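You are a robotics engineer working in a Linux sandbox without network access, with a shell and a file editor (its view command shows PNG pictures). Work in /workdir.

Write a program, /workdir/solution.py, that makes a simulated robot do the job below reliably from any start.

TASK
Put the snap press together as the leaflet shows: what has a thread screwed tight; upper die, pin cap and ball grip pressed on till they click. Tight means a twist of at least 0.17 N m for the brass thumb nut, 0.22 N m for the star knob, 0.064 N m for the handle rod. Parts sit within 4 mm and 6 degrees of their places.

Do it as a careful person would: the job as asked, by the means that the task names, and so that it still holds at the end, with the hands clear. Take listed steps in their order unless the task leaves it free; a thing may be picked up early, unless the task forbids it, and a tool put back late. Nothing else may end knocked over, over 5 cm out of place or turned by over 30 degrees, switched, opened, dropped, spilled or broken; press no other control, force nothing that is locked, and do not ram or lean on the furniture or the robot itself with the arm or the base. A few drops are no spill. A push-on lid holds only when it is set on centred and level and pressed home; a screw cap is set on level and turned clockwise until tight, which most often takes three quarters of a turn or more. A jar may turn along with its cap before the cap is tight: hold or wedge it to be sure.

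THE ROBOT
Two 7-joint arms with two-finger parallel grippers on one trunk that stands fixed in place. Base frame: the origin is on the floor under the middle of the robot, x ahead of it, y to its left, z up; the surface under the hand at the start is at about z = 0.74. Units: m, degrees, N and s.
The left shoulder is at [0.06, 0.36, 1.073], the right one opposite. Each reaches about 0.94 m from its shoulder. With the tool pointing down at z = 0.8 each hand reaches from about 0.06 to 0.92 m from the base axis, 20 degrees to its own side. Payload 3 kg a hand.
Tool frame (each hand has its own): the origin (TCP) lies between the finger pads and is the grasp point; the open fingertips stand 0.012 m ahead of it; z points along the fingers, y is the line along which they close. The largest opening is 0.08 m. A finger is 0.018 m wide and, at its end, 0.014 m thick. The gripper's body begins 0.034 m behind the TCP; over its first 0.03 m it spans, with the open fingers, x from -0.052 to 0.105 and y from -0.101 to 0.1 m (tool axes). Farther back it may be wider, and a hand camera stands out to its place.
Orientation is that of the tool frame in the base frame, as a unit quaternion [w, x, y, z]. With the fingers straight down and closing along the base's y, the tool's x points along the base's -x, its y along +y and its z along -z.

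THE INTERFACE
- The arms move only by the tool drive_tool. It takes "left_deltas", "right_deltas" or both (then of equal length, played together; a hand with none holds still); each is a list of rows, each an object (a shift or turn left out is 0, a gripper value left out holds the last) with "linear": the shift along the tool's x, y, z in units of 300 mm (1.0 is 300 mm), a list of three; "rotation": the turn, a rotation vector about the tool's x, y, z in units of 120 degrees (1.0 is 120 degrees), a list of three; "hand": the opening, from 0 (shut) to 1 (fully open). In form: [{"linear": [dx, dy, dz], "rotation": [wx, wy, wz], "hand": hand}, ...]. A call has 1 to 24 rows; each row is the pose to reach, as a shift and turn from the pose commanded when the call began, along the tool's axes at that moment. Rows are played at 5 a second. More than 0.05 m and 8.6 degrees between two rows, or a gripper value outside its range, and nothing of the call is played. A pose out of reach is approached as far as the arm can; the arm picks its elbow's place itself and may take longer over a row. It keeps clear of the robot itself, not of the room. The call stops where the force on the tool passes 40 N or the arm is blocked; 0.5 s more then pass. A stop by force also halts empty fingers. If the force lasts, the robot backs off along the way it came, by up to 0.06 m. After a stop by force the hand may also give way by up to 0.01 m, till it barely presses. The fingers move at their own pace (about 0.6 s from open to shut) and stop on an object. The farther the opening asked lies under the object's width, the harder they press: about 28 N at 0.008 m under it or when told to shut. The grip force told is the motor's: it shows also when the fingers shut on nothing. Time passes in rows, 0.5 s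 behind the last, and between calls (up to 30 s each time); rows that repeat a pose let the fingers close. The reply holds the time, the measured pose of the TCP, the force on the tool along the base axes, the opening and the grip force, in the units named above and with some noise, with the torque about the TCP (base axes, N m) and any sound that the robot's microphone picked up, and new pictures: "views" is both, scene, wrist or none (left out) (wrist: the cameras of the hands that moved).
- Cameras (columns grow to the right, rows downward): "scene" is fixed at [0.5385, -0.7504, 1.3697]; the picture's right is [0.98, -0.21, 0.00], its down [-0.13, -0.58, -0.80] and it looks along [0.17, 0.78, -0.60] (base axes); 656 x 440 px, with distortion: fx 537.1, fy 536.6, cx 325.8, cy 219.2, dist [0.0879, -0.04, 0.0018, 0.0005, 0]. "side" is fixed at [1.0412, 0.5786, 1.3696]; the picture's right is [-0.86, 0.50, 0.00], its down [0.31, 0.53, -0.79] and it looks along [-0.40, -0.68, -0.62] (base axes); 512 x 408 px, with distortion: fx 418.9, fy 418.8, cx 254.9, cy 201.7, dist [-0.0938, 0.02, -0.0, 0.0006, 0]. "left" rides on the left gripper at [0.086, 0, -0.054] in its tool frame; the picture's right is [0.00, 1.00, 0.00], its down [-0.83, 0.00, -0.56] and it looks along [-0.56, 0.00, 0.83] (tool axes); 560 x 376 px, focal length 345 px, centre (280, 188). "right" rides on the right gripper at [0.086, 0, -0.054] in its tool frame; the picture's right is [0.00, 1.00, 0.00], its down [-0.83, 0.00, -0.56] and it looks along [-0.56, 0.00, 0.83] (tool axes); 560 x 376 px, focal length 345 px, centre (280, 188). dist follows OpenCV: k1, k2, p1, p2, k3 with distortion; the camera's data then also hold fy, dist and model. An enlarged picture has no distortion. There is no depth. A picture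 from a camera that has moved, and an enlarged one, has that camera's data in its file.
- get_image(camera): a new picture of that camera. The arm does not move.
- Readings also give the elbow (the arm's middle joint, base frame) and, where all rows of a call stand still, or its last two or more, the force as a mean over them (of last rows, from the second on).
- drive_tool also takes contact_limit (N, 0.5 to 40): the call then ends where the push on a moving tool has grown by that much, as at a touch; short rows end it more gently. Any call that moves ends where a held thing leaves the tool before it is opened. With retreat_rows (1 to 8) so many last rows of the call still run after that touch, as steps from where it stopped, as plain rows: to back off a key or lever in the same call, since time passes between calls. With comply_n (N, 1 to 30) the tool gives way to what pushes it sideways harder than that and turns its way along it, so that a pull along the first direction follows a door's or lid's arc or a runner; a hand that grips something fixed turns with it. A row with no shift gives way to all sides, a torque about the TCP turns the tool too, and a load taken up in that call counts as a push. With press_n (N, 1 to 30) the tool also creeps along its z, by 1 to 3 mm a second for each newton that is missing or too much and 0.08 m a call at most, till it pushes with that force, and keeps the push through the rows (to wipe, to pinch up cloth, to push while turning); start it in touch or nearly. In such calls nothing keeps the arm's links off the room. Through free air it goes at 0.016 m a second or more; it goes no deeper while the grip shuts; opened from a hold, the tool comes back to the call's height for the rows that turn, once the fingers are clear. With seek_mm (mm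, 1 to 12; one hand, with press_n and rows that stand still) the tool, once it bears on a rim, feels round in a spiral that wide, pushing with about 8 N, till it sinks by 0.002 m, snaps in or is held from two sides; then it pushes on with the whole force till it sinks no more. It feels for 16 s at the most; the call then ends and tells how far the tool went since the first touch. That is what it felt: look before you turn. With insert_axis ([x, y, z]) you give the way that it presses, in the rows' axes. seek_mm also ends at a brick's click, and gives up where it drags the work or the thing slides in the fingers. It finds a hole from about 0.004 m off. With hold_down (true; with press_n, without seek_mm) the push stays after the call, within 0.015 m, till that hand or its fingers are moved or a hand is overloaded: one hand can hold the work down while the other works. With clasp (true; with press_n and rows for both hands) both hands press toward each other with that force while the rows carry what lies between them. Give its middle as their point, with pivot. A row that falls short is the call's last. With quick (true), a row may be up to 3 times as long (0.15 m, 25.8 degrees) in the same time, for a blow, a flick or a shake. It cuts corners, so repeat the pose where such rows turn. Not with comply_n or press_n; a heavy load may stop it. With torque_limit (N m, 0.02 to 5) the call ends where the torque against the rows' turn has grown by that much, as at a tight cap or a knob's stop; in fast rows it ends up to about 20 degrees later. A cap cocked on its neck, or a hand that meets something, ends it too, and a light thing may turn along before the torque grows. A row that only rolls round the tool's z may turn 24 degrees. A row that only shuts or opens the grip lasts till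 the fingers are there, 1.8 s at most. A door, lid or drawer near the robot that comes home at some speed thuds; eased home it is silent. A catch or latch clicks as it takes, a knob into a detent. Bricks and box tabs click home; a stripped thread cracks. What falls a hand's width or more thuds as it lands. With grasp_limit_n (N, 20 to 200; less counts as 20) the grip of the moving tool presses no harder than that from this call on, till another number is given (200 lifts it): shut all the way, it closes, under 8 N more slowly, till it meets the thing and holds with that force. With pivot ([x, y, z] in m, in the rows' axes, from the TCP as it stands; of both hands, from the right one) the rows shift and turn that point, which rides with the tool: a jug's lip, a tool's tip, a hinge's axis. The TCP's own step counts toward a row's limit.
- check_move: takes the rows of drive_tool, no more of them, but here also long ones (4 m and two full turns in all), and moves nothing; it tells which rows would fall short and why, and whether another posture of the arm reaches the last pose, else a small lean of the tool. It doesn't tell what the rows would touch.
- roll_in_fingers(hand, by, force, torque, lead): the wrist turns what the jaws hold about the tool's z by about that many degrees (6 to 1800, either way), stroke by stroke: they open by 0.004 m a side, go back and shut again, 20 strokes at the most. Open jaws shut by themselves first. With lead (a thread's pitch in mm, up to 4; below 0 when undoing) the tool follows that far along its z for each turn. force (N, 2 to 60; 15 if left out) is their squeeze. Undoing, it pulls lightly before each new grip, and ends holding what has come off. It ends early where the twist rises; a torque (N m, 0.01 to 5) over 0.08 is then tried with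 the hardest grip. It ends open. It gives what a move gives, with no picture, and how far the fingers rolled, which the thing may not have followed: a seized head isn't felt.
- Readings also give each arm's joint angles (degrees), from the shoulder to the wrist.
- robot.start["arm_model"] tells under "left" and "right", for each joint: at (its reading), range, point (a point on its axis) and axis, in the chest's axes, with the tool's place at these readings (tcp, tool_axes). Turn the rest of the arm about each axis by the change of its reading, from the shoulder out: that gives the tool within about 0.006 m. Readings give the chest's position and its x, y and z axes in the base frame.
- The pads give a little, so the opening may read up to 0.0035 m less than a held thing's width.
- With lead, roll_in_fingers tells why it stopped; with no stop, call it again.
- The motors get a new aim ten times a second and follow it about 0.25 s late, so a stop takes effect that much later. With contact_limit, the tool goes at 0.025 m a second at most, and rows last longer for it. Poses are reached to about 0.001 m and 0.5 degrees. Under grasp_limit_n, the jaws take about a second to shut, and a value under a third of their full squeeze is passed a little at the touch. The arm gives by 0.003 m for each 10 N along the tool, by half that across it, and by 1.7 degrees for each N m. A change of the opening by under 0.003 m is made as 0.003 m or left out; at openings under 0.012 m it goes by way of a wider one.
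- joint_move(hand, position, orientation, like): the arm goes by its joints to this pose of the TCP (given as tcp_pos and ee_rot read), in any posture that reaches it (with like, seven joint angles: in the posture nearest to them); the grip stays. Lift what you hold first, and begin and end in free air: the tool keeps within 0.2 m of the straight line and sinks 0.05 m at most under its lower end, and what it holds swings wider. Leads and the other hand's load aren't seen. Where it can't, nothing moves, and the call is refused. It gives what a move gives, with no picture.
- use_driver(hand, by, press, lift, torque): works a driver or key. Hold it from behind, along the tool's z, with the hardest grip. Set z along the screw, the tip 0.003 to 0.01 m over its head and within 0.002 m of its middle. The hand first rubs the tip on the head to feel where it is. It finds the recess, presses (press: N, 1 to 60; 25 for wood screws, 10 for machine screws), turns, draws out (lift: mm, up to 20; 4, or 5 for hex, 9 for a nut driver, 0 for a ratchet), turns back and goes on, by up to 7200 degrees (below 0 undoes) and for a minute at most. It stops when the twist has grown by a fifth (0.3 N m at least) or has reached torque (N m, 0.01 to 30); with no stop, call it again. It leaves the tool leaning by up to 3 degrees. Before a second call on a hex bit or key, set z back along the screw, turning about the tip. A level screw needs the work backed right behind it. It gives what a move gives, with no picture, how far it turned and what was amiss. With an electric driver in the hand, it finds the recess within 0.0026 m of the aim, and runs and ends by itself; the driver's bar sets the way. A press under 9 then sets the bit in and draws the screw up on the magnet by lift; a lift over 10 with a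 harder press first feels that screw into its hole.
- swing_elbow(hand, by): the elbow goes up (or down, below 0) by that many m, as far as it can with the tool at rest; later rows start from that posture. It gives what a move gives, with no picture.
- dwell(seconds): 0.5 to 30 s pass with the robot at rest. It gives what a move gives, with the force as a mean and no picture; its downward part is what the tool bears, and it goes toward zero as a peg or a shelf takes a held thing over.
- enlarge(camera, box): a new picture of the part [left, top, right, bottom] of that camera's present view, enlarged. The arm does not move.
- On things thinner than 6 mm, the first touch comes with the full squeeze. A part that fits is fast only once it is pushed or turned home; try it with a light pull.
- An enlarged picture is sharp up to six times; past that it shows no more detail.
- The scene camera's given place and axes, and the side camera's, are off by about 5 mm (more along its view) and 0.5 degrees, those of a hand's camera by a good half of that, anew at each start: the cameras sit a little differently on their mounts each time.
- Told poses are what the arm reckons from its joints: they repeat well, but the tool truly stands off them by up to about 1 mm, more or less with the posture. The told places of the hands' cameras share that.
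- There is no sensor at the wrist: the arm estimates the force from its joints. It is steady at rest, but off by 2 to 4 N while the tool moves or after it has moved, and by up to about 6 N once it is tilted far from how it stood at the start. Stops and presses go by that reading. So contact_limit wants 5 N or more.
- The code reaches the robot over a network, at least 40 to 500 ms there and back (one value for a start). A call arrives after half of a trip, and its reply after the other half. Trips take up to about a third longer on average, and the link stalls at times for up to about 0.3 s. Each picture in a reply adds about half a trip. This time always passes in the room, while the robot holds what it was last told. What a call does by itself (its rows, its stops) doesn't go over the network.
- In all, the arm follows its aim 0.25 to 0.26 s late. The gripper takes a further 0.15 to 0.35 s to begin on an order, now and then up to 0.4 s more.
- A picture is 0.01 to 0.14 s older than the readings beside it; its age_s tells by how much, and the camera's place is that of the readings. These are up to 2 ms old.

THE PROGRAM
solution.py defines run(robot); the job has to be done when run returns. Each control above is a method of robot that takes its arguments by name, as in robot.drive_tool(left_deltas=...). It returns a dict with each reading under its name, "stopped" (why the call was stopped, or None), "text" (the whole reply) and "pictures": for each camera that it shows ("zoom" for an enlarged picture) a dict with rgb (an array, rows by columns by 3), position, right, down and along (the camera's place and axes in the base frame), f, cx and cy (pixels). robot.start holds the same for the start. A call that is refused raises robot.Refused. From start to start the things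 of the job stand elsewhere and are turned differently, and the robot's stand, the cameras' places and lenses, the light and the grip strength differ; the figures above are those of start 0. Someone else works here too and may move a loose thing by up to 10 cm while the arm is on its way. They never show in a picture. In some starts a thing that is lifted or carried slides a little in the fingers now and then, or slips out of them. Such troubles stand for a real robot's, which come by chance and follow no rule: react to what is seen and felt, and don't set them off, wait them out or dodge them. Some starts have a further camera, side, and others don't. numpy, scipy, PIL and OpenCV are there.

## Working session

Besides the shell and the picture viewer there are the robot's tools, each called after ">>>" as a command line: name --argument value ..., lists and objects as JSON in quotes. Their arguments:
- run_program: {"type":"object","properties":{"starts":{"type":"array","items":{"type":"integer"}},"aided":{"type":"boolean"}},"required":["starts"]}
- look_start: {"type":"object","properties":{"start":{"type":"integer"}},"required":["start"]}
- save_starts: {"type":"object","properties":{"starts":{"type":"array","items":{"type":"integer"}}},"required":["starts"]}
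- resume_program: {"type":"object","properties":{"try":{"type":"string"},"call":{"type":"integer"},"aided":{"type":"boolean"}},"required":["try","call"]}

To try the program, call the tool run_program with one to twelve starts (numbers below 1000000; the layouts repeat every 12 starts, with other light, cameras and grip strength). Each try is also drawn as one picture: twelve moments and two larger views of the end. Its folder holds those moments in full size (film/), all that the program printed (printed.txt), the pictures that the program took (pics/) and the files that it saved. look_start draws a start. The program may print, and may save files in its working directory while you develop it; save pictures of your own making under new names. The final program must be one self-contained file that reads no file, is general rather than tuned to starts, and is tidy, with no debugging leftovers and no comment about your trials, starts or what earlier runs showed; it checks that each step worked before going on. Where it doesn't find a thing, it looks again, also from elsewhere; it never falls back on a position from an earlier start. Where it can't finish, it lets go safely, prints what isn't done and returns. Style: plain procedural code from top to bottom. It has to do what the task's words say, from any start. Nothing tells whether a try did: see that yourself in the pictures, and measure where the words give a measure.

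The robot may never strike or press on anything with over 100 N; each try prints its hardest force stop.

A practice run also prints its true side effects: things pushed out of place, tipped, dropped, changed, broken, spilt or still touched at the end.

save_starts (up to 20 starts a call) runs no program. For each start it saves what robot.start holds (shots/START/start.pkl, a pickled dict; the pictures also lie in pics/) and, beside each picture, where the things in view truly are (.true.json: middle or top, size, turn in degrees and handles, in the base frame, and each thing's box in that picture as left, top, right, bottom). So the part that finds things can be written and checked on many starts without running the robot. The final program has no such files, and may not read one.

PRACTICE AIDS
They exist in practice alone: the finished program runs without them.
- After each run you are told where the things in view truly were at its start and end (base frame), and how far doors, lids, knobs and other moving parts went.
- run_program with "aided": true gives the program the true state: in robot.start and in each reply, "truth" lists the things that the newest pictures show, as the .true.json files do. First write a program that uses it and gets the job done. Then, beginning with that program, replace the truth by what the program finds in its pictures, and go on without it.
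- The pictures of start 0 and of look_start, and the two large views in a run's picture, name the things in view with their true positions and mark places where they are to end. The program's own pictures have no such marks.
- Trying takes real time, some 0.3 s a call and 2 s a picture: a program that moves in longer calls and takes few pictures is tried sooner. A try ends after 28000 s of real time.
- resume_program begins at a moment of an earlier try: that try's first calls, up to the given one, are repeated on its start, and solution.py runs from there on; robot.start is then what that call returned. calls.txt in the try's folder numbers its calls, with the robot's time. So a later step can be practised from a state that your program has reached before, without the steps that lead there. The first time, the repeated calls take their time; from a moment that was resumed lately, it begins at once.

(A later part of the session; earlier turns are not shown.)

```bash
cd /workdir; cat src/d_arm.py src/e_find.py
```

```text
# ---------------------------------------------------------------- moving the arms

HANDS = ("left", "right")
SIDE = {"left": 1, "right": -1}
OTHER = {"left": "right", "right": "left"}
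DOWN = turn(y=180)
CAMERA = shift(86.2, 0, -54.35) @ turn(y=-34.2) @ turn(z=90)    # where it is told to be on the tool
MOUNT = {}      # hand -> the camera's true pose in its told one
ARMS = {}       # hand -> readings, and the commanded pose as aim
POSES = {}      # name -> where the thing was last seen or put
FITTED = ["base"]   # what belongs to the press by now
FAST = set()    # what has clicked or is tight
LOST = set()    # what has to be looked for again
JOB = SimpleNamespace(table=740.0, in_rack=list(RACKED), heard="", last_goal=None, failed_goals=[])


class Trouble(Exception):
    """A step did not work."""


def lost(name, reason):
    LOST.update([name] + ["rack"] * (name in JOB.in_rack))
    return Trouble(f"the {name} {reason}")


def forget_load(hand):
    """Notes that the hand's load is no longer held; gives its name."""
    arm = ARMS[hand]
    name, arm.holds = arm.holds, None
    if name not in FITTED:
        POSES[name] = arm.pose @ arm.grip
    return name


def read(reply):
    JOB.heard += str(reply.get("heard") or "")
    for hand, arm in ARMS.items():
        if hand + "_tcp_pos" in reply:
            arm.pose = shift(*(1000 * np.array(reply[hand + "_tcp_pos"]) + arm.bias))
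            arm.pose[:3, :3] = Rotation.from_quat(np.roll(reply[hand + "_ee_rot"], -1)).as_matrix()
            arm.width = 1000 * reply[hand + "_gripper_width"]
            arm.force, arm.joints = np.array(reply[hand + "_force"]), list(reply[hand + "_joint angles"])
    return reply


def told_pose(picture):
    pose = shift(*(1000 * np.asarray(picture["position"])))
    pose[:3, :3] = Rotation.from_matrix(np.c_[picture["right"], picture["down"], picture["along"]]).as_matrix()
    return pose


def wake(robot):
    JOB.robot = robot
    for hand in HANDS:
        picture = robot.start["pictures"][hand]
        tool = told_pose(picture) @ inv(CAMERA)
        shoulder = np.add(robot.start["chest position"], robot.start["arm_model"][hand]["point"][0])
        ARMS[hand] = SimpleNamespace(bias=tool[:3, 3] - 1000 * np.array(robot.start[hand + "_tcp_pos"]),
                                     aim=tool, doubt=0.0, shoulder=1000 * shoulder, holds=None, grip=None,
                                     planned=None, opening=80.0, refuge=None,
                                     f=picture["f"], size=np.array(picture["rgb"].shape[1::-1]))
        MOUNT[hand] = np.eye(4)
    read(robot.start)


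def as_rows(hand, path):
    rows, turned = [], np.zeros(3)
    for step in inv(ARMS[hand].aim) @ path:
        either = np.array([rotvec(step), rotvec(step) - 360 * unit(rotvec(step))])
        turned = either[norm(either - turned).argmin()]
        rows.append({"linear": (step[:3, 3] / 300).tolist(), "rotation": (turned / 120).tolist()})
    return rows


def play(poses, openings=None, **options):
    """One call of drive_tool: poses maps a hand to its rows' poses, openings (one a row) go to the first hand."""
    rows = {hand + "_deltas": as_rows(hand, path) for hand, path in poses.items()}
    for row, opening in zip(next(iter(rows.values())), openings or []):
        row["hand"] = float(np.clip(opening / 80, 0, 1))
    reply = read(JOB.robot.drive_tool(**rows, **options))
    for hand, path in poses.items():
        arm = ARMS[hand]
        if "on the row's line" in reply["text"]:
            line = unit(path[-1][:3, 3] - arm.aim[:3, 3])
            arm.aim, arm.doubt = shift(*(line * (line @ (arm.pose - arm.aim)[:3, 3]))) @ arm.aim, arm.doubt + 0.5
        elif reply["stopped"] or "press_n" in options:
            arm.aim, arm.doubt = arm.pose, 5.0
        else:
            arm.aim = path[-1]
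    for hand, arm in ARMS.items():
        if arm.holds and (arm.width < arm.planned.width / 3 or f"({hand} hand): the held thing left" in reply["text"]):
            JOB.last_goal = None
            raise lost(forget_load(hand), "slipped out of the fingers")
    return reply


def settle(hand):
    """In free air the tool is at its aim but for friction, so its reading mends an aim that a stop left in doubt."""
    arm = ARMS[hand]
    arm.doubt = (arm.doubt + 0.03) / (arm.doubt + 1.03)
    arm.aim = blend(arm.aim, arm.pose, arm.doubt)


def rows_along(start, waypoints, pace):
    """Poses through the waypoints, at most pace apart, that start and end softly and keep to sharp corners."""
    corners = [start, *waypoints]
    shifts = np.diff([pose[:3, 3] for pose in corners], axis=0)
    turns = np.array([norm(rotvec(inv(a) @ b)) for a, b in zip(corners, corners[1:])])
    clock = np.r_[0, np.cumsum(np.maximum(norm(shifts) / pace, turns / 8.3) + 1e-6)]
    moving = np.flatnonzero(norm(shifts) > 0.01)
    stops = [0, *(clock[k] for j, k in zip(moving, moving[1:]) if angle_between(shifts[j], shifts[k]) > 35), clock[-1]]
    poses = []
    for begin, end in zip(stops, stops[1:]):
        soft = int(end - begin > 0.6 and pace > 8)
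        weights = np.cumsum([0.5] * soft + [1] * max(1 - soft, int(np.ceil(end - begin - 0.9 * soft))) + [0.4] * soft)
        for moment in begin + (end - begin) * weights / weights[-1]:
            k = min(np.searchsorted(clock, moment), len(clock) - 1)
            poses.append(blend(corners[k - 1], corners[k], ramp(moment, clock[k - 1], clock[k])))
    return poses


def move_both(routes, opening=None, pace=45.0, rest=0, **options):
    """Moves hands along their routes together, then rests for some rows; stops at the first stop."""
    paths = {hand: rows_along(ARMS[hand].aim, route, pace) for hand, route in routes.items()}
    count = max(map(len, paths.values())) + rest
    for first in range(0, count, 24):
        rows = range(first, min(first + 24, count))
        reply = play({hand: [path[min(k, len(path) - 1)] for k in rows] for hand, path in paths.items()},
                     None if opening is None else [opening] * len(rows), **options)
        if reply["stopped"]:
            break
    return reply


def move(hand, *route, **options):
    return move_both({hand: route}, **options)


def blank_view(hand):
    """The geometry of the hand camera's whole picture."""
    return SimpleNamespace(hand=hand, told=ARMS[hand].pose @ CAMERA, f=ARMS[hand].f, centre=ARMS[hand].size / 2)


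def view_of(hand, picture):
    told, other = told_pose(picture), ARMS[OTHER[hand]]
    view = SimpleNamespace(hand=hand, told=told, tool=told @ inv(CAMERA), width=ARMS[hand].width, f=picture["f"],
                           centre=np.array([picture["cx"], picture["cy"]]) - 0.5)
    view.blockers = fingers(view.tool, view.width) + fingers(other.pose, other.width) + [(HAND, other.pose)]
    prepare(view, picture["rgb"])
    return view


def photograph(hand, points=None):
    """A new view from the hand's camera, enlarged round the given points."""
    if points is None:
        return view_of(hand, JOB.robot.get_image(camera=hand)["pictures"][hand])
    size = ARMS[hand].size
    pixels = np.clip(project(blank_view(hand), points), 0, size)
    half = size / 2 * np.clip((np.ptp(pixels, axis=0) / size).max(), 1 / 6, 1)
    middle = np.clip((pixels.min(0) + pixels.max(0)) / 2, half, size - half)
    frame = np.round(np.r_[middle - half, middle + half]).astype(int).tolist()
    return view_of(hand, JOB.robot.enlarge(camera=hand, box=frame)["pictures"]["zoom"])


# ---------------------------------------------------------------- finding things

LARGE = ("leaflet", "base", "rack", "head", "fence")


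def bodies(*but):
    """Every known thing but the named ones, as (shape, pose)."""
    held = {arm.holds: arm.pose @ arm.grip for arm in ARMS.values() if arm.holds}
    return [(SHAPES[name], pose) for name, pose in {**POSES, **held}.items() if name not in but]


def calibrate(hand, views):
    """Finds how the camera sits on its mount from where its own fingers show."""
    sights = [(SimpleNamespace(**{**vars(view), "blockers": []}), view.tool, fingers(np.eye(4), view.width), [])
              for view in views if view.hand == hand]
    MOUNT[hand] = np.eye(4)
    fits = [fit(sights, shift(*(depth * CAMERA[:3, 2])), [2.5, 2.5, 2.5, 0.25, 0.08, 0.25], pivot=(0, 0, 0))
            for depth in (-12, -6, 0, 6, 12)]
    error, seen = max(fits, key=lambda found: found[1])
    if seen < 0.5:
        raise Trouble(f"the {hand} camera does not show its fingers")
    MOUNT[hand] = inv(CAMERA) @ inv(error) @ CAMERA


def match_cameras(views):
    """Turns each camera a little about its fingers, until both see the large things in the same places."""
    names = [name for name in LARGE[1:] if name in POSES]
    for hand in HANDS:
        sights = [(view, view.tool, [(SHAPES[name], inv(view.tool) @ POSES[name]) for name in names], [])
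                  for view in views if view.hand == hand]
        error, _ = fit(sights, np.eye(4), [0.02, 0.02, 0.02, 0.3, 0.3, 0.03], pivot=(0, 0, 0))
        MOUNT[hand] = inv(CAMERA) @ inv(placed(error, 0)) @ CAMERA @ MOUNT[hand]


def tone_maps(view):
    """How well each pixel suits each material, judged against the table's colour."""
    colour = np.log(cv2.GaussianBlur(view.image, (0, 0), 1) + 8)
    warm = colour[..., 0] - colour[..., 2]
    colour -= np.median(colour[warm > np.percentile(warm, 40)], axis=0)
    light, red, blue = colour.mean(2), colour[..., 0] - colour[..., 1], colour[..., 2] - colour[..., 1]
    grey, glare = ramp(np.minimum(-red, blue), 0.04, 0.12), ramp(light, 0.4, 0.65)
    maps = {"green": ramp(-red - np.abs(blue), 0.12, 0.28) * (1 - glare), "red": ramp(red, 0.25, 0.5),
            "wood": ramp(-blue, 0.02, 0.1), "paper": grey * ramp(light, -0.2, 0.2),
            "ground": ramp(np.maximum(abs(red), abs(blue - 0.03) + 0.03), 0.16, 0.09)}
    maps["brass"] = np.maximum(ramp(-blue, 0.12, 0.4), 0.6 * glare)
    plain = (1 - maps["green"]) * (1 - maps["red"]) * ramp(blue, -0.35, -0.15)
    edgy = ramp(cv2.GaussianBlur(norm(view.field), (0, 0), 3), 0.15, 0.5)
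    maps["steel"] = plain * np.maximum(grey, 0.7 * edgy) * ramp(light, -1.2, -0.7)
    maps["black"] = plain * np.maximum(ramp(-light, 0.45, 0.9), grey * ramp(light, 1.2, -0.5))
    return maps


def uncovered(view, covering):
    """1 where the picture shows none of the bodies."""
    mask = np.ones(view.image.shape[:2], np.float32)
    for shape, pose in covering:
        for corners in shape.corners:
            points = apply(pose, corners)
            if apply(inv(view.told), points)[:, 2].min() > 20:
                cv2.fillConvexPoly(mask, cv2.convexHull(project(view, points).round().astype(np.int32)), 0)
    return cv2.erode(mask, np.ones((5, 5)))


def probes(name, rest):
    """Points inside a thing that rests in this pose, and points on the table round it."""
    shape = SHAPES[name]
    corners = apply(rest, np.vstack(shape.corners))
    cloud = np.random.default_rng(0).uniform(corners.min(0) - (16, 16, 0), corners.max(0) + (16, 16, 0), (20000, 3))
    depth, count = depth_outside(shape, apply(inv(rest), cloud)), int(30 + shape.radius / 2)
    return cloud[depth < 0][:count], cloud[(depth > 8) & (depth < 16) & (cloud[:, 2] < 10)][:30]


def tone_share(tone, spots, views):
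    """For each row of points, the share that has this tone, of those that are in sight."""
    layers = (np.dstack([view.tones[tone] * view.free, view.free]).astype(np.float32) for view in views)
    suits, count = sum(sample(layer, project(view, spots)).mean(1) for view, layer in zip(views, layers)).T
    return suits / (count + 0.25)


def riders(name):
    """The thing and the parts that go along with it."""
    return FITTED if name == "base" else [name] + JOB.in_rack * (name == "rack")


def members_of(name):
    """The shapes of the thing and of its riders, with their poses on it."""
    return [(SHAPES[name], np.eye(4))] + [(SHAPES[part], RACKED[part] if name == "rack" else inv(POSES[name]) @ POSES[part])
                                          for part in riders(name)[1:]]


def sights_of(name, views, frame=np.eye(4)):
    return [(view, frame, members_of(name), bodies(*riders(name))) for view in views]


def set_pose(name, pose):
    POSES.update({part: pose @ local for part, (_, local) in zip(riders(name), members_of(name))})


def lowest(shape, pose):
    return min((corners @ pose[2, :3]).min() for corners in shape.corners) + pose[2, 3]


def ground(name, points):
    """The height of what the thing would rest on at each point: the table, the press's plate or the rack."""
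    height = np.full(points.shape[:-1], JOB.table)
    for support, top in ("base", 19.8), ("rack", 25.8):
        if support in POSES and name not in LARGE[:3]:
            local = apply(inv(POSES[support]), points)[..., :2]
            height = np.where((abs(local) < SHAPES[support].high[:2]).all(-1), JOB.table + top, height)
    return height


def grounded(name, pose):
    return shift(z=ground(name, apply(pose, SHAPES[name].middle)) - lowest(SHAPES[name], pose)) @ pose


def rests(name):
    """The ways in which the thing can lie on a level face, with its middle over the origin."""
    tips = [turn(x=tip) if name in ("head", "lever") else turn(y=tip) for tip in TIPPED.get(name, [0])]
    return [placed(tip, [*-apply(tip, SHAPES[name].middle)[:2], -lowest(SHAPES[name], tip)]) for tip in tips]


def period_of(name, pose):
    """The least turn about the vertical after which the thing looks the same; 1 for any turn."""
    return PERIODS.get(name, 1) if abs(pose[2, 2]) > 0.99 else 360


def candidates(name, rest, views):
    """The likeliest poses of a thing that rests that way up, each with its merit."""
    shape, clouds = SHAPES[name], probes(name, rest)

    def tone_score(yaw, positions):
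        inside, around = (positions[:, None] + apply(turn(z=yaw), cloud) for cloud in clouds)
        return tone_share(shape.tones[0], inside, views) * (0.2 + 0.8 * tone_share("ground", around, views))

    ends = (0, 180) if name in ("rack", "lever") else (0,)      # these look much the same either way round
    period = period_of(name, rest) / len(ends)
    step = np.clip(shape.radius / 6, 4, 16)
    grid = np.mgrid[450:1100:step, -620:620:step, 0:1].reshape(3, -1).T
    grid[:, 2] = ground(name, grid)
    core = (grid + (0, 0, min(apply(rest, shape.corners[0])[:, 2].mean(), 20)))[:, None]
    hint = np.concatenate([tone_share(shape.tones[0], part, views) for part in np.array_split(core, 4)])
    grid = grid[np.argsort(-hint)[:np.clip((hint > 0.2).sum(), 1, 2500)]]
    yaws = np.arange(0, period, 15.0) if name != "leaflet" else np.arange(-42.0, 43, 6)
    scores = np.array([tone_score(yaw, grid) for yaw in yaws])
    sights = sights_of(name, views)
    found, floor = [], max(0.1, 0.3 * scores.max())
    while len(found) < len(ends) * (4 if name in LARGE else 6) and scores.max() > floor:
        k, spot = np.unravel_index(scores.argmax(), scores.shape)
        alike = (abs(wrap(yaws - yaws[k], period)) < 50)[:, None]
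        scores[alike & (norm(grid - grid[spot]) < max(15, 0.5 * shape.radius))] = 0
        rough, _ = fit(sights, shift(*grid[spot]) @ turn(z=yaws[k]) @ rest, [step, step, 1, 0, 0, 9 * (period > 1)])
        for end in ends:
            start = rough @ inv(rest) @ turn(z=end) @ rest
            pose, seen = fit(sights, start, [step / 2, step / 2, 1.5, 0, 0, 3 * (period > 1)])
            stand = pose @ inv(rest)
            tone = tone_score(yaw_of(stand), stand[None, :3, 3])[0]
            found.append((seen * tone ** (0.2 if name == "rack" else 0.5), name, grounded(name, pose)))
    return found


def detect(names, views):
    """Finds the named things, large and clear ones first; where several claim a spot, the best fit gets it."""
    for view in views:
        view.tones = tone_maps(view)
    for batch, least in [([name], 0.38 if name == "rack" else 0.25) for name in LARGE] + [(names, 0.45), (names, 0.38), (names, 0.3)]:
        for view in views:
            view.free = uncovered(view, view.blockers + bodies())
        claims = [claim for name in batch if name in names and name not in {*POSES, *JOB.in_rack}
                  for claim in candidates(name, LAID_OUT[name], views)]
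        for merit, name, pose in sorted(claims, key=lambda claim: -claim[0]):
            core = apply(pose, SHAPES[name].corners[0].mean(0))
            taken = any(depth_outside(shape, apply(inv(other), core)) < 6 for shape, other in bodies())
            note("claim", name, round(merit, 2), pose[:2, 3], round(yaw_of(pose)), taken)
            if name not in POSES and merit > least and not taken:
                set_pose(name, pose)
```

```bash
cd /workdir; cat src/f_plan.py
```

```text
# ---------------------------------------------------------------- planning moves

def posture(hand, tool, lift=0.5):
    """The mm of reach to spare, the wrist's bend, its roll from the middle of its range, and the forearm's pose.

    The arm picks its elbow's place itself, so the forearm's slope is only known as a share, lift, of the steepest.
    """
    along, flange = tool[:3, 2], apply(tool, -207 * Z)
    back = unit(ARMS[hand].shoulder - flange)
    for _ in range(3):
        wrist = flange + 88 * unit(back - along * (back @ along))
        span, line = norm(ARMS[hand].shoulder - wrist), unit(ARMS[hand].shoulder - wrist)
        slope = lift * (0.2 + np.arccos(min(1, (span ** 2 + 393 ** 2 - 327 ** 2) / (2 * span * 393))))
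        back = np.cos(slope) * line + np.sin(slope) * unit(Z - line * line[2])
    x, y, z = -back @ tool[:3, :3]
    hinge = SIDE[hand] * unit(tool[:3, :3] @ (-y, x, 0))
    forearm = shift(*wrist)
    forearm[:3, :3] = np.c_[cross(hinge, back), hinge, back]
    level = unit(cross(Z, back))
    bend = np.arccos(z) if along @ cross(back, level) < 0 else np.arcsin(abs(along @ level))    # it cannot bend up
    return 718 - span, np.degrees(bend), wrap(np.degrees(np.arctan2(-SIDE[hand] * y, -x)) + 45), forearm


def upright_joints(hand, tool):
    """The joint angles that reach the tool's pose with the elbow straight above the line from shoulder to wrist."""
    _, _, roll, forearm = posture(hand, tool, lift=1)
    hinge, back, wrist = forearm[:3, 1:].T
    reach = wrist - ARMS[hand].shoulder
    level, span = unit(cross(reach, Z)) * SIDE[hand], norm(reach)
    pitch = angle_between(Z, reach) - np.degrees(np.arccos(min(1, (span ** 2 + 327 ** 2 - 393 ** 2) / (2 * span * 327)))) - 14.6
    twist = np.arctan2(cross(level, hinge) @ back, level @ hinge)
    return np.array([-SIDE[hand] * np.degrees(np.arctan2(reach[1], reach[0])), pitch, 0, angle_between(-Z, back) - pitch,
                     SIDE[hand] * np.degrees(twist), angle_between(-back, tool[:3, 2]), roll - 45])


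def strain(hand, *tools):
    """How awkward the worst of these poses is for the arm; infinite where one is out of reach."""
    spare, bend, roll = np.array([posture(hand, tool)[:3] for tool in tools]).T
    spare, bend, roll = spare.min(), bend.min(), abs(roll).max()
    if spare < 0 or bend < 10 or roll > 152:
        return np.inf
    flange = min(apply(tool, -207 * Z)[2] for tool in tools) - JOB.table
    failures = sum(who == hand and norm(goal[:3, 3] - tools[0][:3, 3]) < 25 and norm(rotvec(inv(goal) @ tools[0])) < 28
                   for who, goal in JOB.failed_goals)
    return (40 * ramp(spare, 22, 0) + 30 * ramp(bend, 35, 10) + 15 * ramp(roll, 115, 152) + roll / 40
            + 60 * ramp(flange, 105, 50) + 30 * failures)


def hand_at(tool, opening):
    return [(HAND, tool), *fingers(tool, opening)]


def room(mine, things, limit):
    """How far these bodies are from the things and from the table, up to a limit."""
    return gap(mine, things, min(limit, *(lowest(*body) - JOB.table for body in mine)))


def elbow_room(hand, tool, things):
    return room([(FOREARM, posture(hand, tool, lift)[3]) for lift in (0.6, 1)], things, 35)


def crowding(hand, tool, way, opening, things):
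    """The cost of what is near the arm at that pose and on its straight way out; infinite if they touch."""
    least = 9.0
    for distance in dict.fromkeys([0, *np.linspace(min(8, norm(way)), norm(way), 2 + int(norm(way) / 15))]):
        mine = hand_at(shift(*(unit(way) * distance)) @ tool, opening)
        nearest = min(room(mine[:1], things, least + 2) - 2, room(mine[1:], things, least))
        if nearest < (1.5 if distance else 0.6):
            return np.inf
        least = min(least, nearest if distance else least)
    forearm = elbow_room(hand, tool, things)
    return 25 * ramp(least, 6, 1.5) + 5 * ramp(least, 9, 6) + (60 * ramp(forearm, 35, 10) if forearm > 12 else np.inf)


def sweep(hand, start, goal):
    """Poses from start to goal, with the wrist on a straight line and rolling the way that its joint allows."""
    tip = rotvec(swing(start[:3, 2], goal[:3, 2]))
    twist = rotvec(inv(turn(*tip) @ start) @ goal)[2]
    ends = [apply(pose, -207 * Z) for pose in (start, goal)]
    routes = []
    for roll in twist, twist - np.copysign(360, twist):
        count = int(max(abs(roll) / 16, norm(tip) / 8, norm(ends[1] - ends[0]) / 40)) + 1
        routes.append([placed(turn(*(tip * s)) @ start @ turn(z=roll * s), ends[0] + (ends[1] - ends[0]) * s)
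                       @ shift(z=207) for s in np.linspace(0, 1, count + 1)])
    return min(routes, key=lambda route: max(155, *(abs(posture(hand, pose)[2]) for pose in route)))


def reachable(hand, route):
    picks = np.unique(np.linspace(0, len(route) - 1, 24).round().astype(int))
    reply = JOB.robot.check_move(**{hand + "_deltas": as_rows(hand, [route[k] for k in picks])})
    note("check", reply["text"][:400])
    return "fall short" not in reply["text"]


def direct_line(hand, start, goal):
    """The sweep from start to goal; it goes by a hanging pose where the wrist has to change sides."""
    line = sweep(hand, start, goal)
    twists = [upright_joints(hand, pose)[4] for pose in line]
    if abs(np.diff(twists)).max() > 30 and norm(rotvec(inv(start) @ goal)) > 20:
        hanging = shift(*apply(line[len(line) // 2], -60 * Z)[:2], (start[2, 3] + goal[2, 3]) / 2) @ DOWN
        line = sweep(hand, start, hanging) + sweep(hand, hanging, goal)[1:]
    return line


def route_to(hand, goal, opening):
    """The best way past everything. A load is kept low and off the table's edge, so that a slip does little harm.

    A node of the search is (step along the direct line, level of height, step back toward the shoulder).
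    """
    arm, other = ARMS[hand], ARMS[OTHER[hand]]
    things = bodies(arm.holds) + hand_at(other.pose, other.width) + [(FOREARM, posture(OTHER[hand], other.pose)[3])]
    line, climb, comfort = direct_line(hand, arm.aim, goal), goal[2, 3] - arm.aim[2, 3], 14 if arm.holds else 35
    start, end = (0, 0, 0), (len(line) - 1, round(climb / 12), 0)
    ceiling = max(JOB.table + 400, arm.aim[2, 3], goal[2, 3]) + 20

    @functools.cache
    def pose_at(node):
        step, level, back = node
        pose = blend(line[int(step)], line[int(np.ceil(step))], step % 1)
        pose[2, 3] = arm.aim[2, 3] + 12 * level + (climb - 12 * end[1]) * step / end[0]
        return shift(*(32 * back * unit((arm.shoulder - pose[:3, 3]) * (1, 1, 0)))) @ pose

    def load_at(node):
        return [(SHAPES[arm.holds], pose_at(node) @ arm.grip)] if arm.holds else []

    @functools.cache
    def space(node):
        mine = hand_at(pose_at(node), max(opening, arm.width)) + load_at(node)
        return room(mine + [(FOREARM, posture(hand, pose_at(node))[3])], things, max(comfort, 25))

    @functools.cache
    def tolls(node):
        drop = sum((lowest(*load) - JOB.table) / 25 + 3 * ramp(load[1][0, 3], 570, 500) for load in load_at(node))
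        return drop, 10 * (strain(hand, pose_at(node)) == np.inf)

    def is_free(a, b, least):
        stride, middle = inv(pose_at(a)) @ pose_at(b), tuple(np.add(a, b) / 2)
        return space(b) > least and (norm(stride[:3, 3]) + 2 * norm(rotvec(stride)) < max(6, space(a) + space(b))
                                     or is_free(a, middle, least) and is_free(middle, b, least))

    queue, before = [(0.0, 0.0, 0.0, start, start)] if space(end) > 0.5 else [], {}
    while queue and end not in before:
        rank, cost, unpaid, node, last = heapq.heappop(queue)
        if node in before or not is_free(last, node, min(space(last), space(end), 7) - 0.5):
            continue
        squeeze = unpaid * (8 * ramp(space(node), comfort, 4) ** 2 + 20 * ramp(space(node), 4, 0))
        if squeeze:
            heapq.heappush(queue, (rank + squeeze, cost + squeeze, 0.0, node, last))
            continue
        before[node] = last
        for change in itertools.product((0, 1), (-3, -1, 0, 1, 3), (-1, 0, 1)):
            new = tuple(a + b for a, b in zip(node, change))
            if new not in before and new[0] <= end[0] and 0 <= new[2] <= 4 and pose_at(new)[2, 3] < ceiling:
                length = np.hypot(change[0], 0.3 * change[1]) + 0.6 * abs(change[2])
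                drop, awkward = tolls(new)
                total = cost + length * (1 + awkward) + drop * (change[0] + 0.6 * abs(change[2]))
                left = (2.5 if arm.holds else 1.5) * (end[0] - new[0]) + 0.3 * abs(end[1] - new[1]) + 0.8 * abs(new[2])
                heapq.heappush(queue, (total + left, total, length, new, node))
    if end not in before:
        raise Trouble(f"the {hand} hand has no clear way")
    nodes = [end]
    while nodes[0] != start:
        nodes.insert(0, before[nodes[0]])
    note("~~route", len(before), space.cache_info().misses, [(*n, round(space(n))) for n in nodes])
    return [pose_at(node) for node in nodes[1:]]


def raise_elbow(hand):
    """Undoes the sideways sag of the elbow, which would grow from move to move; the tool stays where it is."""
    arm = ARMS[hand]
    present, upright = np.array(arm.joints), upright_joints(hand, arm.aim)
    sag = abs(upright - present).max()
    if 12 < sag < 75 and upright[5] > 15 and abs(upright[4]) < 160 and abs(upright[6] + 45) < 156:
        for joints in np.linspace(present, upright, int(sag / 15) + 2)[1:]:
            read(JOB.robot.joint_move(hand=hand, position=((arm.aim[:3, 3] - arm.bias) / 1000).tolist(), like=joints.tolist(),
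                                      orientation=np.roll(Rotation.from_matrix(arm.aim[:3, :3]).as_quat(), 1).tolist()))
    note("elbow", hand, present.round(), upright.round(), np.round(arm.joints) if sag > 12 else "")


def travel(hand, goal, way=(0, 0, 0), opening=None):
    """Takes the hand to where it hovers, that way off its goal."""
    arm, JOB.last_goal = ARMS[hand], (hand, goal)
    arm.refuge, arm.opening = None, opening or arm.opening
    route = route_to(hand, shift(*way) @ goal, opening or 0)
    while route:
        twists = np.array([upright_joints(hand, pose)[4] for pose in [arm.aim, *route]])
        count = np.argmax(abs(twists - twists[0]) > 35) or len(route)
        leg, route = route[:count], route[count:]
        if not reachable(hand, leg if route else leg + [goal]):
            raise Trouble(f"the {hand} arm cannot follow its way")
        reply = move(hand, *leg, opening=opening, pace=18 if arm.holds else 40, rest=1)
        if not reply["stopped"] and norm(arm.pose[:3, 3] - leg[-1][:3, 3]) > 1.5:
            reply = move(hand, leg[-1], rest=2)
            note("travel again", arm.pose[:3, 3] - leg[-1][:3, 3])
        if reply["stopped"] or norm(arm.pose[:3, 3] - leg[-1][:3, 3]) > 4 + arm.doubt:
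            raise Trouble(f"the {hand} arm did not get where it was sent")
        settle(hand)
        raise_elbow(hand)
    arm.refuge = arm.aim


def park(hand):
    spot = shift(620, 520 * SIDE[hand], JOB.table + 230) @ DOWN
    if norm(ARMS[hand].aim[:3, 3] - spot[:3, 3]) > 20:
        travel(hand, spot)


def cheapest(options, extra_cost):
    """Of (cost, option) pairs, the one that is cheapest with its extra cost, which takes long to work out."""
    best = np.inf, None
    for cost, option in sorted(options, key=lambda pair: pair[0]):
        if cost >= best[0]:
            break
        best = min(best, (cost + extra_cost(option), option), key=lambda pair: pair[0])
    return best


# ---------------------------------------------------------------- planning grips

# Where each part goes: what carries it, its pose on that, and how far it goes in.
SEATS = {
    "holder": ("base", shift(RAM_X, 0, 20.5), 10.3),
    "lower die": ("holder", shift(z=12.6), 9),
    "fence": ("base", shift(STUD_X, 0, 19.8), 21.8),
    "first nut": ("base", shift(STUD_X, STUD_Y, 29.7), 11.9),
    "second nut": ("base", shift(STUD_X, -STUD_Y, 29.7), 11.9),
    "spacer": ("base", shift(COLUMN_X, 0, 64.8), 91),
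    "head": ("base", shift(HEAD_X, 0, 99.8), 56),
    "collar": ("base", shift(COLUMN_X, 0, 134.8), 21),
    "knob": ("base", shift(COLUMN_X, 0, 142.7), 13),
    "spring": ("head", shift(RAM_X - HEAD_X, 0, 34.8), 4),
    "ram": ("head", shift(RAM_X - HEAD_X, 0, -10.8), 70),
    "upper die": ("ram", shift(z=10) @ turn(y=180), 10),
    "lever": ("head", shift(PIVOT_X - LEVER_HOLE_X, 0, PIVOT_Z - 12), 24.5),
    "pin": ("head", shift(PIVOT_X, -28, PIVOT_Z) @ turn(x=-90), 46),
    "cap": ("pin", shift(z=9) @ turn(y=180), 9),
    "rod": ("lever", shift(LEVER_STUD_X, 0, 24.9), 11.5),
    "ball": ("rod", shift(z=64.4), 12.4),
}
THREADS = {"first nut": (6.0, 0.17), "second nut": (6.0, 0.17), "knob": (5.0, 0.22), "rod": (7.0, 0.064)}  # turns, N m
SNAPS, STEADIED = ("upper die", "cap", "ball"), ("upper die", "cap")
PROUD = {"first nut": 6, "second nut": 6, "knob": 6, "rod": 7.6, "spacer": 27}     # short of the seat when first let go

# Where each part may be gripped: the middle of the pads in the part's frame, the width there, the part's turn
# under a hand that closes along its y, and where the hand comes from (0 is the part's top, 180 its foot).
HOLDS = {
    "holder": [((0, 0, 22.7), 30, 0, 0)],
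    "lower die": [((0, 0, 20.2), 17, 0, 0)],
    "fence": [((0, y, 10.7), 21.8, 90, 0) for y in (-34, 34)],
    "first nut": [((0, 0, 12.7), 24.7, 0, 0)],
    "second nut": [((0, 0, 12.7), 24.7, 0, 0)],
    "spacer": [((0, 0, 35), 28, 0, 0)],
    "head": [((-6, 0, 80), 35.9, yaw, 0) for yaw in (0, 180)],
    "collar": [((0, 0, 10.5), 33, 0, 0)],
    "knob": [((0, 0, 21.5), 32.5, 0, 0)],
    "spring": [((0, 0, 22), 22.8, 0, 0)],
    "ram": [((0, 0, 79.5), 25, 0, 0)],
    "upper die": [((-3, 0, 20), 13, 0, -90)],
    "lever": [((-8, 0, 15), 16, yaw, 0) for yaw in (0, 180)],
    "pin": [((0, 0, 56.5), 16, 0, 0)],
    "cap": [((0, 0, 13.5), 16, 0, 0)],
    "rod": [((0, 0, 55), 14, 0, 0)],
    "ball": [((0, 0, 13.3), 32, 0, 0)],
}
# These only serve to bring a part nearer or to turn it over.
LOOSE_HOLDS = {
    "holder": [((0, 0, 0.5), 19, 0, 180)],
    "lower die": [((0, 0, -1.2), 8, 0, 180), ((2, 0, -1.2), 8, 0, 90), ((-2, 0, -1.2), 8, 0, -90)],
    "first nut": [((0, 0, 3), 24.7, 0, 180)],
    "second nut": [((0, 0, 3), 24.7, 0, 180)],
    "spacer": [((0, 0, 31), 39, yaw, 0) for yaw in (30, 45, 60)],
    "head": [((-7.5, 0, 60), 30.7, yaw, 0) for yaw in (90, -90)],
    "knob": [((0, 0, -1), 18, 0, 180)],
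    "ram": [((0, 0, 24), 16, 0, 180), ((1, 0, 35), 16, 0, 90), ((-1, 0, 35), 16, 0, -90)],
    "upper die": [((0, 0, 21.5), 13, 0, 0), ((0, 0, -0.7), 7, 0, 180)],
    "lever": [((0, 0, 15), 67.8, yaw, 0) for yaw in (90, -90)],
    "pin": [((0, 0, 20), 8, 0, 180), ((4, 0, 28), 8, 0, 90), ((-4, 0, 28), 8, 0, -90)],
    "cap": [((0, 0, -4.7), 16, 0, 180)],
    "rod": [((3, 0, 28), 14, 0, 90), ((-3, 0, 28), 14, 0, -90)],
    "ball": [((0, 0, 13.3), 32, 0, side) for side in (90, -90, 180)],
}
LEANS = (0, 7, -7, 14, -14, 21, -21, 30, -30, 40, -40, 50, -50, 58)


def spins(name, pose, step=15):
    """The poses that the part's symmetry makes the same as this one."""
    return [pose @ turn(z=spin) for spin in range(0, 360, KEYED.get(name, step))]


@functools.cache
def grips_on(name):
    """Every grip on a part: its cost, the part's pose in the tool, the spot and width held, and if it is firm."""
    grips = []
    for hold, lean, short in itertools.product(HOLDS[name] + LOOSE_HOLDS.get(name, []), LEANS, (0, 5)):
        spot, width, yaw, side = hold
        corner = 4.7 * (np.cos(np.radians(lean)) + abs(np.sin(np.radians(lean))) - 1) * (name != "ball")
        pads = shift(short * np.sign(lean), 0, corner) @ turn(y=lean) @ DOWN
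        pose = shift(z=PAD_MIDDLE) @ inv(shift(*spot) @ turn(z=yaw) @ turn(y=side) @ pads)
        firm = hold in HOLDS[name] and not short and lean <= 30
        if (lean >= 30 or not short) and gap(hand_at(np.eye(4), width + 8), [(SHAPES[name], pose)], 1) >= 1:
            grips.append(SimpleNamespace(cost=0.8 * abs(lean) + 15 * (not firm), pose=pose, spot=spot, width=width,
                                         firm=firm, lean=lean))
    return grips


def seat_of(name, proud=True):
    """Where the part is first let go, or else where it ends, and the way from there out to where it hovers."""
    carrier, local, depth = SEATS[name]
    short = PROUD.get(name, 0) * proud
    seat = POSES[carrier] @ local @ shift(z=short)
    return seat, seat[:3, 2] * (depth - short + (2.5 if name == "upper die" else 7))


def way_up(tool):
    """The steepest way on which open fingers come off a loose part."""
    return 48 * unit(Z - tool[:3, 1] * tool[2, 1])


def best_pose(hand, name, grip, pose, way=None, step=15, avoid=()):
    """The cost and the best pose of a tool that has this grip on the part at that pose and leaves that way."""
    others, shape = bodies(name) + list(avoid), SHAPES[name]
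    marks = apply(pose, shape.middle + np.outer((-0.3, 0, 0.45), (0, 0, shape.high[2] - shape.low[2])))

    def out(tool):
        return way_up(tool) if way is None else way

    def extra_cost(tool):
        cost = crowding(hand, tool, out(tool), grip.width + (9 if way is None else 5), others)
        eye = apply(tool, CAMERA[:3, 3]) + out(tool)
        return cost if cost == np.inf else cost + 8 * hidden(marks, eye, others).sum()

    tools = [spun @ inv(grip.pose) for spun in spins(name, pose, step)]
    return cheapest([(strain(hand, tool, shift(*out(tool)) @ tool), tool) for tool in tools], extra_cost)


def best_stroke(hand, name, grip):
    """The cost, the tool's first pose and the length of the best clockwise stroke that screws the part on."""
    seat, way = seat_of(name, proud=False)
    others = bodies(name)
    tools = [seat @ turn(z=-spin) @ inv(grip.pose) for spin in range(0, 360, 10)]
    costs = np.array([strain(hand, tool, shift(*way) @ tool) for tool in tools])
    costs += [cost < np.inf and crowding(hand, tool, way / 3, grip.width + 8, others) for cost, tool in zip(costs, tools)]
    cost, first, stroke = min((np.roll(costs, -first)[:stroke // 10 + 1].max() + 3000 / stroke, first, stroke)
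                              for first in range(36) for stroke in range(30, 221, 10))
    return cost, shift(*(unit(way) * PROUD[name])) @ tools[first], stroke


def best_hold(hand, name):
    """The grip, the tool's pose and the way out for holding a part that sits in the press by its head."""
    pose, way = POSES[name], 35 * POSES[name][:3, 2]

    def best_tool(grip):
        if name not in THREADS:
            return best_pose(hand, name, grip, pose, way)
        cost, tool, _ = best_stroke(hand, name, grip)
        return cost, shift(*(pose - seat_of(name)[0])[:3, 3]) @ tool

    _, grip = cheapest([(grip.cost, grip) for grip in grips_on(name) if grip.firm], lambda grip: best_tool(grip)[0])
    return grip, grip and best_tool(grip)[1], way


def helpers(name):
    """For each hand that can fit the part, the bodies of the other hand where that has to steady what takes it."""
    if name not in STEADIED:
        return {hand: [] for hand in HANDS}
    holds = {hand: best_hold(OTHER[hand], SEATS[name][0]) for hand in HANDS}
    return {hand: hand_at(tool, grip.width + 9) for hand, (grip, tool, _) in holds.items() if grip}


def best_seating(hand, name, grip, helper, step=15):
    if hand not in helper:
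        return np.inf, None
    if name in THREADS:
        return best_stroke(hand, name, grip)[:2]
    return best_pose(hand, name, grip, *seat_of(name), step, helper[hand])


def best_meeting(giver, held, grip, spots=((560, 0, 240),), things=()):
    """The cost and both tools' poses for passing a part in the air, from the grip it is held in to a new one."""
    taker, options = OTHER[giver], []
    for spin in range(0, 360, 90):
        relative = held.pose @ turn(z=spin + wrap(yaw_of(inv(held.pose) @ turn(z=90)), 90)) @ inv(grip.pose)
        if relative[2, 2] < 0.4 and all(gap(hand_at(np.eye(4), held.width + a), hand_at(relative, grip.width + b), 1) > 0.6
                                        for a, b in ((6, 0), (0, 9), (0, 0))):
            across = swing(unit(relative[:3, 2] - Z), SIDE[giver] * Y)
            for (x, y, height), pitch in itertools.product(spots, range(0, 360, 15)):
                tool = shift(x, y, JOB.table + height) @ turn(y=pitch) @ across
                if tool[2, 2] < 0.2:
                    cost = strain(giver, tool) + strain(taker, tool @ relative) + 10 * tool[2, 2] + 10
                    options.append((cost + (height - 240 + 560 - x) / 2 + abs(y) / 12, (tool, tool @ relative)))

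    def extra_cost(tools):
        hands = hand_at(tools[0], held.width), hand_at(tools[1], grip.width)
        if room(hands[0] + hands[1], things, 15) < 15:
            return np.inf
        return (crowding(giver, tools[0], -45 * tools[0][:3, 2], held.width + 6, [*things, *hands[1]])
                + crowding(taker, tools[1], -45 * tools[1][:3, 2], grip.width + 9, [*things, *hands[0]]))

    return cheapest(options, extra_cost)


def free_spots(name):
    """Poses on bare table: some near the part that one arm reaches with ease, and some that both arms reach."""
    grid = np.mgrid[570:860:20, -440:441:20, JOB.table:JOB.table + 1].reshape(3, -1).T
    space = np.min([depth_outside(shape, apply(inv(pose), grid + 6 * Z)) for shape, pose in bodies(name)], axis=0)
    space -= norm(SHAPES[name].high[:2])
    nearer, farther = np.sort([norm(grid[:, :2] - arm.shoulder[:2]) for arm in ARMS.values()], axis=0)
    cost = np.where(space < 25, np.inf, norm(grid - POSES[name][:3, 3]) + 8 * np.maximum(0, 80 - space))
    spots = []
    for span in nearer, farther, nearer, farther:
        spots.append(shift(*grid[(cost + 5 * np.maximum(0, span - 740)).argmin()]))
        cost[norm(grid - spots[-1][:3, 3]) < 90] += 1000
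    return spots


def present_grip(hand, trusted=True):
    arm = ARMS[hand]
    return SimpleNamespace(pose=arm.grip, width=arm.width + 1, firm=trusted and arm.planned.firm, lean=None)


def plan_fetch(name, regrip=False):
    """The cheapest chain of stages, (hand, grip) or (None, pose on the table), that takes a part to its seat."""
    holding = [(hand, present_grip(hand, not regrip)) for hand in HANDS if ARMS[hand].holds == name]
    held, helper = list(itertools.product(HANDS, grips_on(name))), helpers(name)
    stands = [] if name in RACKED else [LAID_OUT[name]]
    stops = [(None, spot @ turn(z=yaw) @ stand) for spot in free_spots(name) for stand in stands
             for yaw in range(0, KEYED.get(name, 1), 15)]

    def link_cost(stage, following):
        if following is None:
            return best_seating(stage[0], name, stage[1], helper)[0]
        if stage[0] and following[0]:
            return best_meeting(*stage, following[1])[0]
        (hand, grip), (_, pose) = (stage, following) if stage[0] else (following, stage)
        return best_pose(hand, name, grip, pose)[0]

    order, done = itertools.count(), set()
    queue = [(0.0, next(order), holding or [(None, POSES[name])], True)]
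    while queue:
        cost, _, chain, priced = heapq.heappop(queue)
        if id(chain[-1]) in done or cost == np.inf:
            continue
        if not priced:      # links take long to price, so that waits until they come up
            heapq.heappush(queue, (cost + link_cost(*chain[-2:]), next(order), chain, True))
        elif chain[-1] is None:
            note("PLAN", name, cost, [(s[0], s[1].lean, s[1].width, s[1].firm) if s[0] else s[1][:2, 3] for s in chain[:-1]])
            return chain[1:-1]
        else:
            done.add(id(chain[-1]))
            hand, grip = chain[-1]
            links = [(stage[1].cost + 130 * bool(hand), stage) for stage in held if stage[0] != hand]
            if hand:
                links += [(40 + k / len(stops), stop) for k, stop in enumerate(stops)] + [(0, None)] * grip.firm
            for extra, stage in links:
                heapq.heappush(queue, (cost + extra, next(order), chain + [stage], False))
    raise Trouble(f"there is no way to carry the {name}")
```

```bash
cd /workdir; cat src/g_look.py
```

```text
# ---------------------------------------------------------------- looking

def bounds(name, pose, margin):
    shape = SHAPES[name]
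    return apply(pose, box(*np.c_[shape.low - margin, shape.high + margin]))


def aligned(name, seat, pose):
    """Of the seat's turns that suit the part, the one nearest to the pose."""
    spin = yaw_of(inv(seat) @ pose)
    return seat @ turn(z=spin - (wrap(spin, KEYED[name]) if name in KEYED else 0))


def short_of_seat(name):
    """How far a part that is lined up with its seat stands out of it; infinite if it is elsewhere."""
    if name not in SEATS or name not in POSES or SEATS[name][0] not in FITTED:
        return np.inf
    local = inv(aligned(name, seat_of(name, proud=False)[0], POSES[name])) @ POSES[name]
    return local[2, 3] if norm(local[:2, 3]) < 3 and norm(rotvec(local)) < 5 else np.inf


def first_look():
    views = [view_of(hand, JOB.robot.start["pictures"][hand]) for hand in HANDS]
    for left, right in ((690, 320, 18), (640, -20, 10)), ((640, 110, 10), (680, -230, 18)):
        move_both({hand: [shift(x, y, JOB.table + 330) @ turn(y=lean) @ DOWN]
                   for hand, (x, y, lean) in zip(HANDS, (left, right))}, rest=1)
        views += [photograph(hand) for hand in HANDS]
    for hand in HANDS:
        calibrate(hand, views)
    detect(["base"], views)
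    if POSES:
        match_cameras(views)
    POSES.clear()
    detect(list(SHAPES), views)
    LOST.update(set(SHAPES) - set(POSES) - set(RACKED))


def look_at_grip(hand, views=None):
    """Measures how the part sits in the hand; it may have slid downward between the pads."""
    arm = ARMS[hand]
    name, pivot = arm.holds, PAD_MIDDLE * Z
    views = views or [photograph(hand, bounds(name, arm.pose @ arm.grip, 6))]
    sights = sights_of(name, views, arm.pose)
    for _, _, _, others in sights:
        others += fingers(arm.pose, arm.width - 1)      # keeps the pads' edges from being taken for the part's
    starts = [arm.grip @ turn(z=spin) for spin in ((0, 15, 30, 45) if name == "knob" else (0,))]
    spread = [0.7, 0.2, 0.6 if SHAPES[name].radius > 28 else 0.08, 0.2, 2, 0.2]     # a small part's distance does not show
    axes = swing(Z, unit(pivot - CAMERA[:3, 3]))[:3, :3]
    grip, seen = max((fit(sights, start, spread, axes, pivot) for start in starts), key=lambda found: found[1])
    note("grip", seen, six(grip @ inv(arm.grip)))
    for down in arm.downs + [-arm.pose[2, :3]]:
        axes = swing(Z, unit(down * (1, 0, 1)))[:3, :3]
        slid, fits = fit(sights, shift(*(4 * axes[:, 2])) @ placed(grip, arm.grip[:3, 3]), [0.4, 0.2, 3, 0.2, 2, 0.2], axes, pivot)
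        note("grip slid", fits, six(slid @ inv(arm.grip)))
        if fits > seen + 0.06:
            grip, seen = slid, fits
    if seen < 0.3:
        raise Trouble(f"the {name} does not show in the hand")
    arm.grip, arm.downs = grip, [-arm.pose[2, :3]]
    return views


def carried_by(name):
    """The fitted part and all that it carries."""
    return [name] + [part for child in FITTED[1:] if SEATS[child][0] == name for part in carried_by(child)]


def carriers_of(name):
    """What carries the part, from the base on."""
    return [] if name == "base" else carriers_of(SEATS[name][0]) + [SEATS[name][0]]


def look_at_press(hand, spot, name):
    """Updates the press's pose from pictures that show the spot and the part; gives the pictures."""
    arm = ARMS[hand]
    near = np.vstack([spot + box((-16, 16), (-16, 16), (-12, 5)),
                      bounds(name, arm.pose @ arm.grip if arm.holds else POSES[name], 3)])
    views = [photograph(hand), photograph(hand, near)]
    for carrier in carriers_of(name):
        parts = carried_by(carrier)
        spread = [2, 2, 1, 0.1, 0.1, 0.6] if carrier == "base" else [0.7, 0.7, 0.3, 0, 0, 0.5]
        members = [(SHAPES[part], POSES[part]) for part in parts]
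        change, seen = fit([(view, np.eye(4), members, bodies(*parts)) for view in views], np.eye(4), spread, pivot=spot)
        note("press", carrier, seen, apply(change, spot) - spot, rotvec(change))
        if seen > 0.33:
            level = shift(*apply(change, spot)) @ turn(z=yaw_of(change)) @ shift(*-spot)
            POSES.update({part: level @ POSES[part] for part in parts})
        elif carrier == "base":
            raise lost("base", "is not where it was")
    return views


def along_seat(name):
    """Poses of the part on its way into its seat."""
    seat, depth = aligned(name, seat_of(name, proud=False)[0], POSES[name]), SEATS[name][2]
    return [seat @ shift(z=height) for height in np.arange(0, depth + 1, max(3, depth / 12))]


def check_seated(hand, name):
    views = look_at_press(hand, apply(POSES[name], SHAPES[name].middle), name)
    spread = [0.5, 0.5, 0.8, 0.5, 0.5, 15 if name == "knob" else 2 * (name in KEYED)]
    fits = [fit(sights_of(name, views), pose, spread, pose[:3, :3]) for pose in along_seat(name)]
    POSES[name], seen = max(fits, key=lambda found: found[1] + 0.06 * (found is fits[0]))
    note("SEATED", name, [f[1] for f in fits], six(inv(along_seat(name)[0]) @ POSES[name]))
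    if seen < 0.33 or short_of_seat(name) > 2.5:
        raise lost(name, "does not show in its place")


def view_from_new_side(spot, distance, earlier, frame=None):
    """Takes an empty hand to where its camera faces the spot from another side than before; gives the view."""
    options = []
    for hand, yaw, pitch, more in itertools.product(HANDS, range(-150, 181, 30), (-15, 5, 25), (0, 70, 140)):
        camera = turn(z=yaw) @ turn(y=pitch) @ DOWN @ CAMERA
        tool = placed(camera, spot - (distance + more) * camera[:3, 2]) @ inv(CAMERA)
        alike = sum(60 * ramp(angle_between(camera[:3, 2], view.told[:3, 2]), 45, 0) for view in earlier)
        trip = norm(tool[:3, 3] - ARMS[hand].aim[:3, 3]) / 30 + 15 * any(view.hand != hand for view in earlier)
        if not ARMS[hand].holds:
            options.append((strain(hand, tool) + alike + trip + more / 5, (hand, tool)))

    def extra_cost(option):
        hand, tool = option
        if min(room(hand_at(tool, 80), bodies(), 35), elbow_room(hand, tool, bodies())) < 35:
            return np.inf
        screens = [(shape, pose) for shape, pose in bodies() if norm(apply(pose, shape.middle) - spot) > 15]
        return 10 * hidden(spot + circle(15, 4, 6), apply(tool, CAMERA[:3, 3]), screens).sum()

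    _, choice = cheapest(options, extra_cost)
    if choice is None:
        return []
    park(OTHER[choice[0]])
    travel(*choice, opening=80)
    return [photograph(choice[0], frame)]


def two_views(spot, distance, frame=None):
    views = view_from_new_side(spot, distance, [], frame)
    return views + view_from_new_side(spot, distance, views, frame)


def examine(name, guesses, rest_on_ground=True):
    """Looks closely from two sides at where a thing may be; true if it is there, and its pose is then noted."""
    shape, frame = SHAPES[name], np.vstack([bounds(name, pose, 10) for pose in guesses])
    sights = sights_of(name, two_views(frame.mean(0), 170 + 1.6 * shape.radius, frame))
    if not sights:
        return False

    def evidence(found):
        length = sum(len(outline(view, shape, found[0], others, 5000)[0]) for view, _, _, others in sights)
        return (found[1] - 0.4) * length

    fits = [fit(sights, pose, [3, 3, 1.5, 0, 0, 12 * (period_of(name, pose) > 1)]) for pose in guesses]
    fits = sorted(fits, key=evidence)[-4:]
    askew = max((fit(sights, pose, [3, 3, 4, 8, 8, 8]) for pose, _ in fits), key=evidence)
    pose, seen = fits[-1]
    note("examine", name, [(f[1], round(evidence(f)), f[0][:3, 2]) for f in fits[::-1] + [askew]], pose[:3, 3])
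    if askew[1] > seen + 0.12:
        pose, seen = askew
    elif rest_on_ground and abs(grounded(name, pose) - pose).max() < 3:
        pose = grounded(name, pose)
    if seen > (0.36 if name in ("spring", "rack", "leaflet") else 0.45):
        set_pose(name, pose)
        return True
    return False


def search_round(name, spot):
    """Looks for a thing, lying any way up, round a spot on the table; true if it is found."""
    views = two_views(spot, 350)
    for view in views:
        view.tones = tone_maps(view)
        view.tones["ground"] = np.maximum(view.tones["ground"], view.tones["green"] * (name not in LARGE))
        view.free = uncovered(view, view.blockers + bodies(*riders(name), *["base", "rack"] * (name not in LARGE)))
    claims = [claim for rest in rests(name) for claim in candidates(name, rest, views)] if views else []
    tried = []
    for merit, _, pose in sorted(claims, key=lambda claim: -claim[0]):
        middle = apply(pose, SHAPES[name].middle)
        note("claim", name, merit, middle, pose[:3, 2])
        if merit > 0.25 and len(tried) < 3 and all(norm(middle - other) > 15 for other in tried):
            tried.append(middle)
            guesses = [grounded(name, shift(*middle) @ turn(z=yaw) @ rest) for rest in rests(name)
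                       for yaw in range(0, period_of(name, rest), 30) if name not in LARGE]
            if examine(name, guesses + [pose, pose @ turn(z=180)]):
                return True
    return False


def look_for(name):
    """Finds a thing that is not where it was: in its seat or its hole, round its last place, then all over the table."""
    last = POSES[name][:3, 3] if name in POSES else np.array([700, 0, JOB.table])
    places = [[POSES["rack"] @ RACKED[name]]] if name in RACKED and "rack" in POSES else []
    if name in POSES and name in SEATS and SEATS[name][0] in FITTED:
        places.append(along_seat(name))
    if name in JOB.in_rack:
        JOB.in_rack.remove(name)
    for poses in places:
        if min(norm(pose[:3, 3] - last) for pose in poses) < 35 and examine(name, poses, rest_on_ground=False):
            return
    spots = sorted(itertools.product((620, 840), (-420, -150, 150, 420)), key=lambda spot: norm(spot - last[:2]))
    if not any(search_round(name, np.array([x, y, JOB.table])) for x, y in [last[:2]] + spots):
        raise Trouble(f"the {name} cannot be found")


def find_lost(wanted):
    for name in wanted:
        if name in LOST:
            look_for(name)
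            LOST.remove(name)
```

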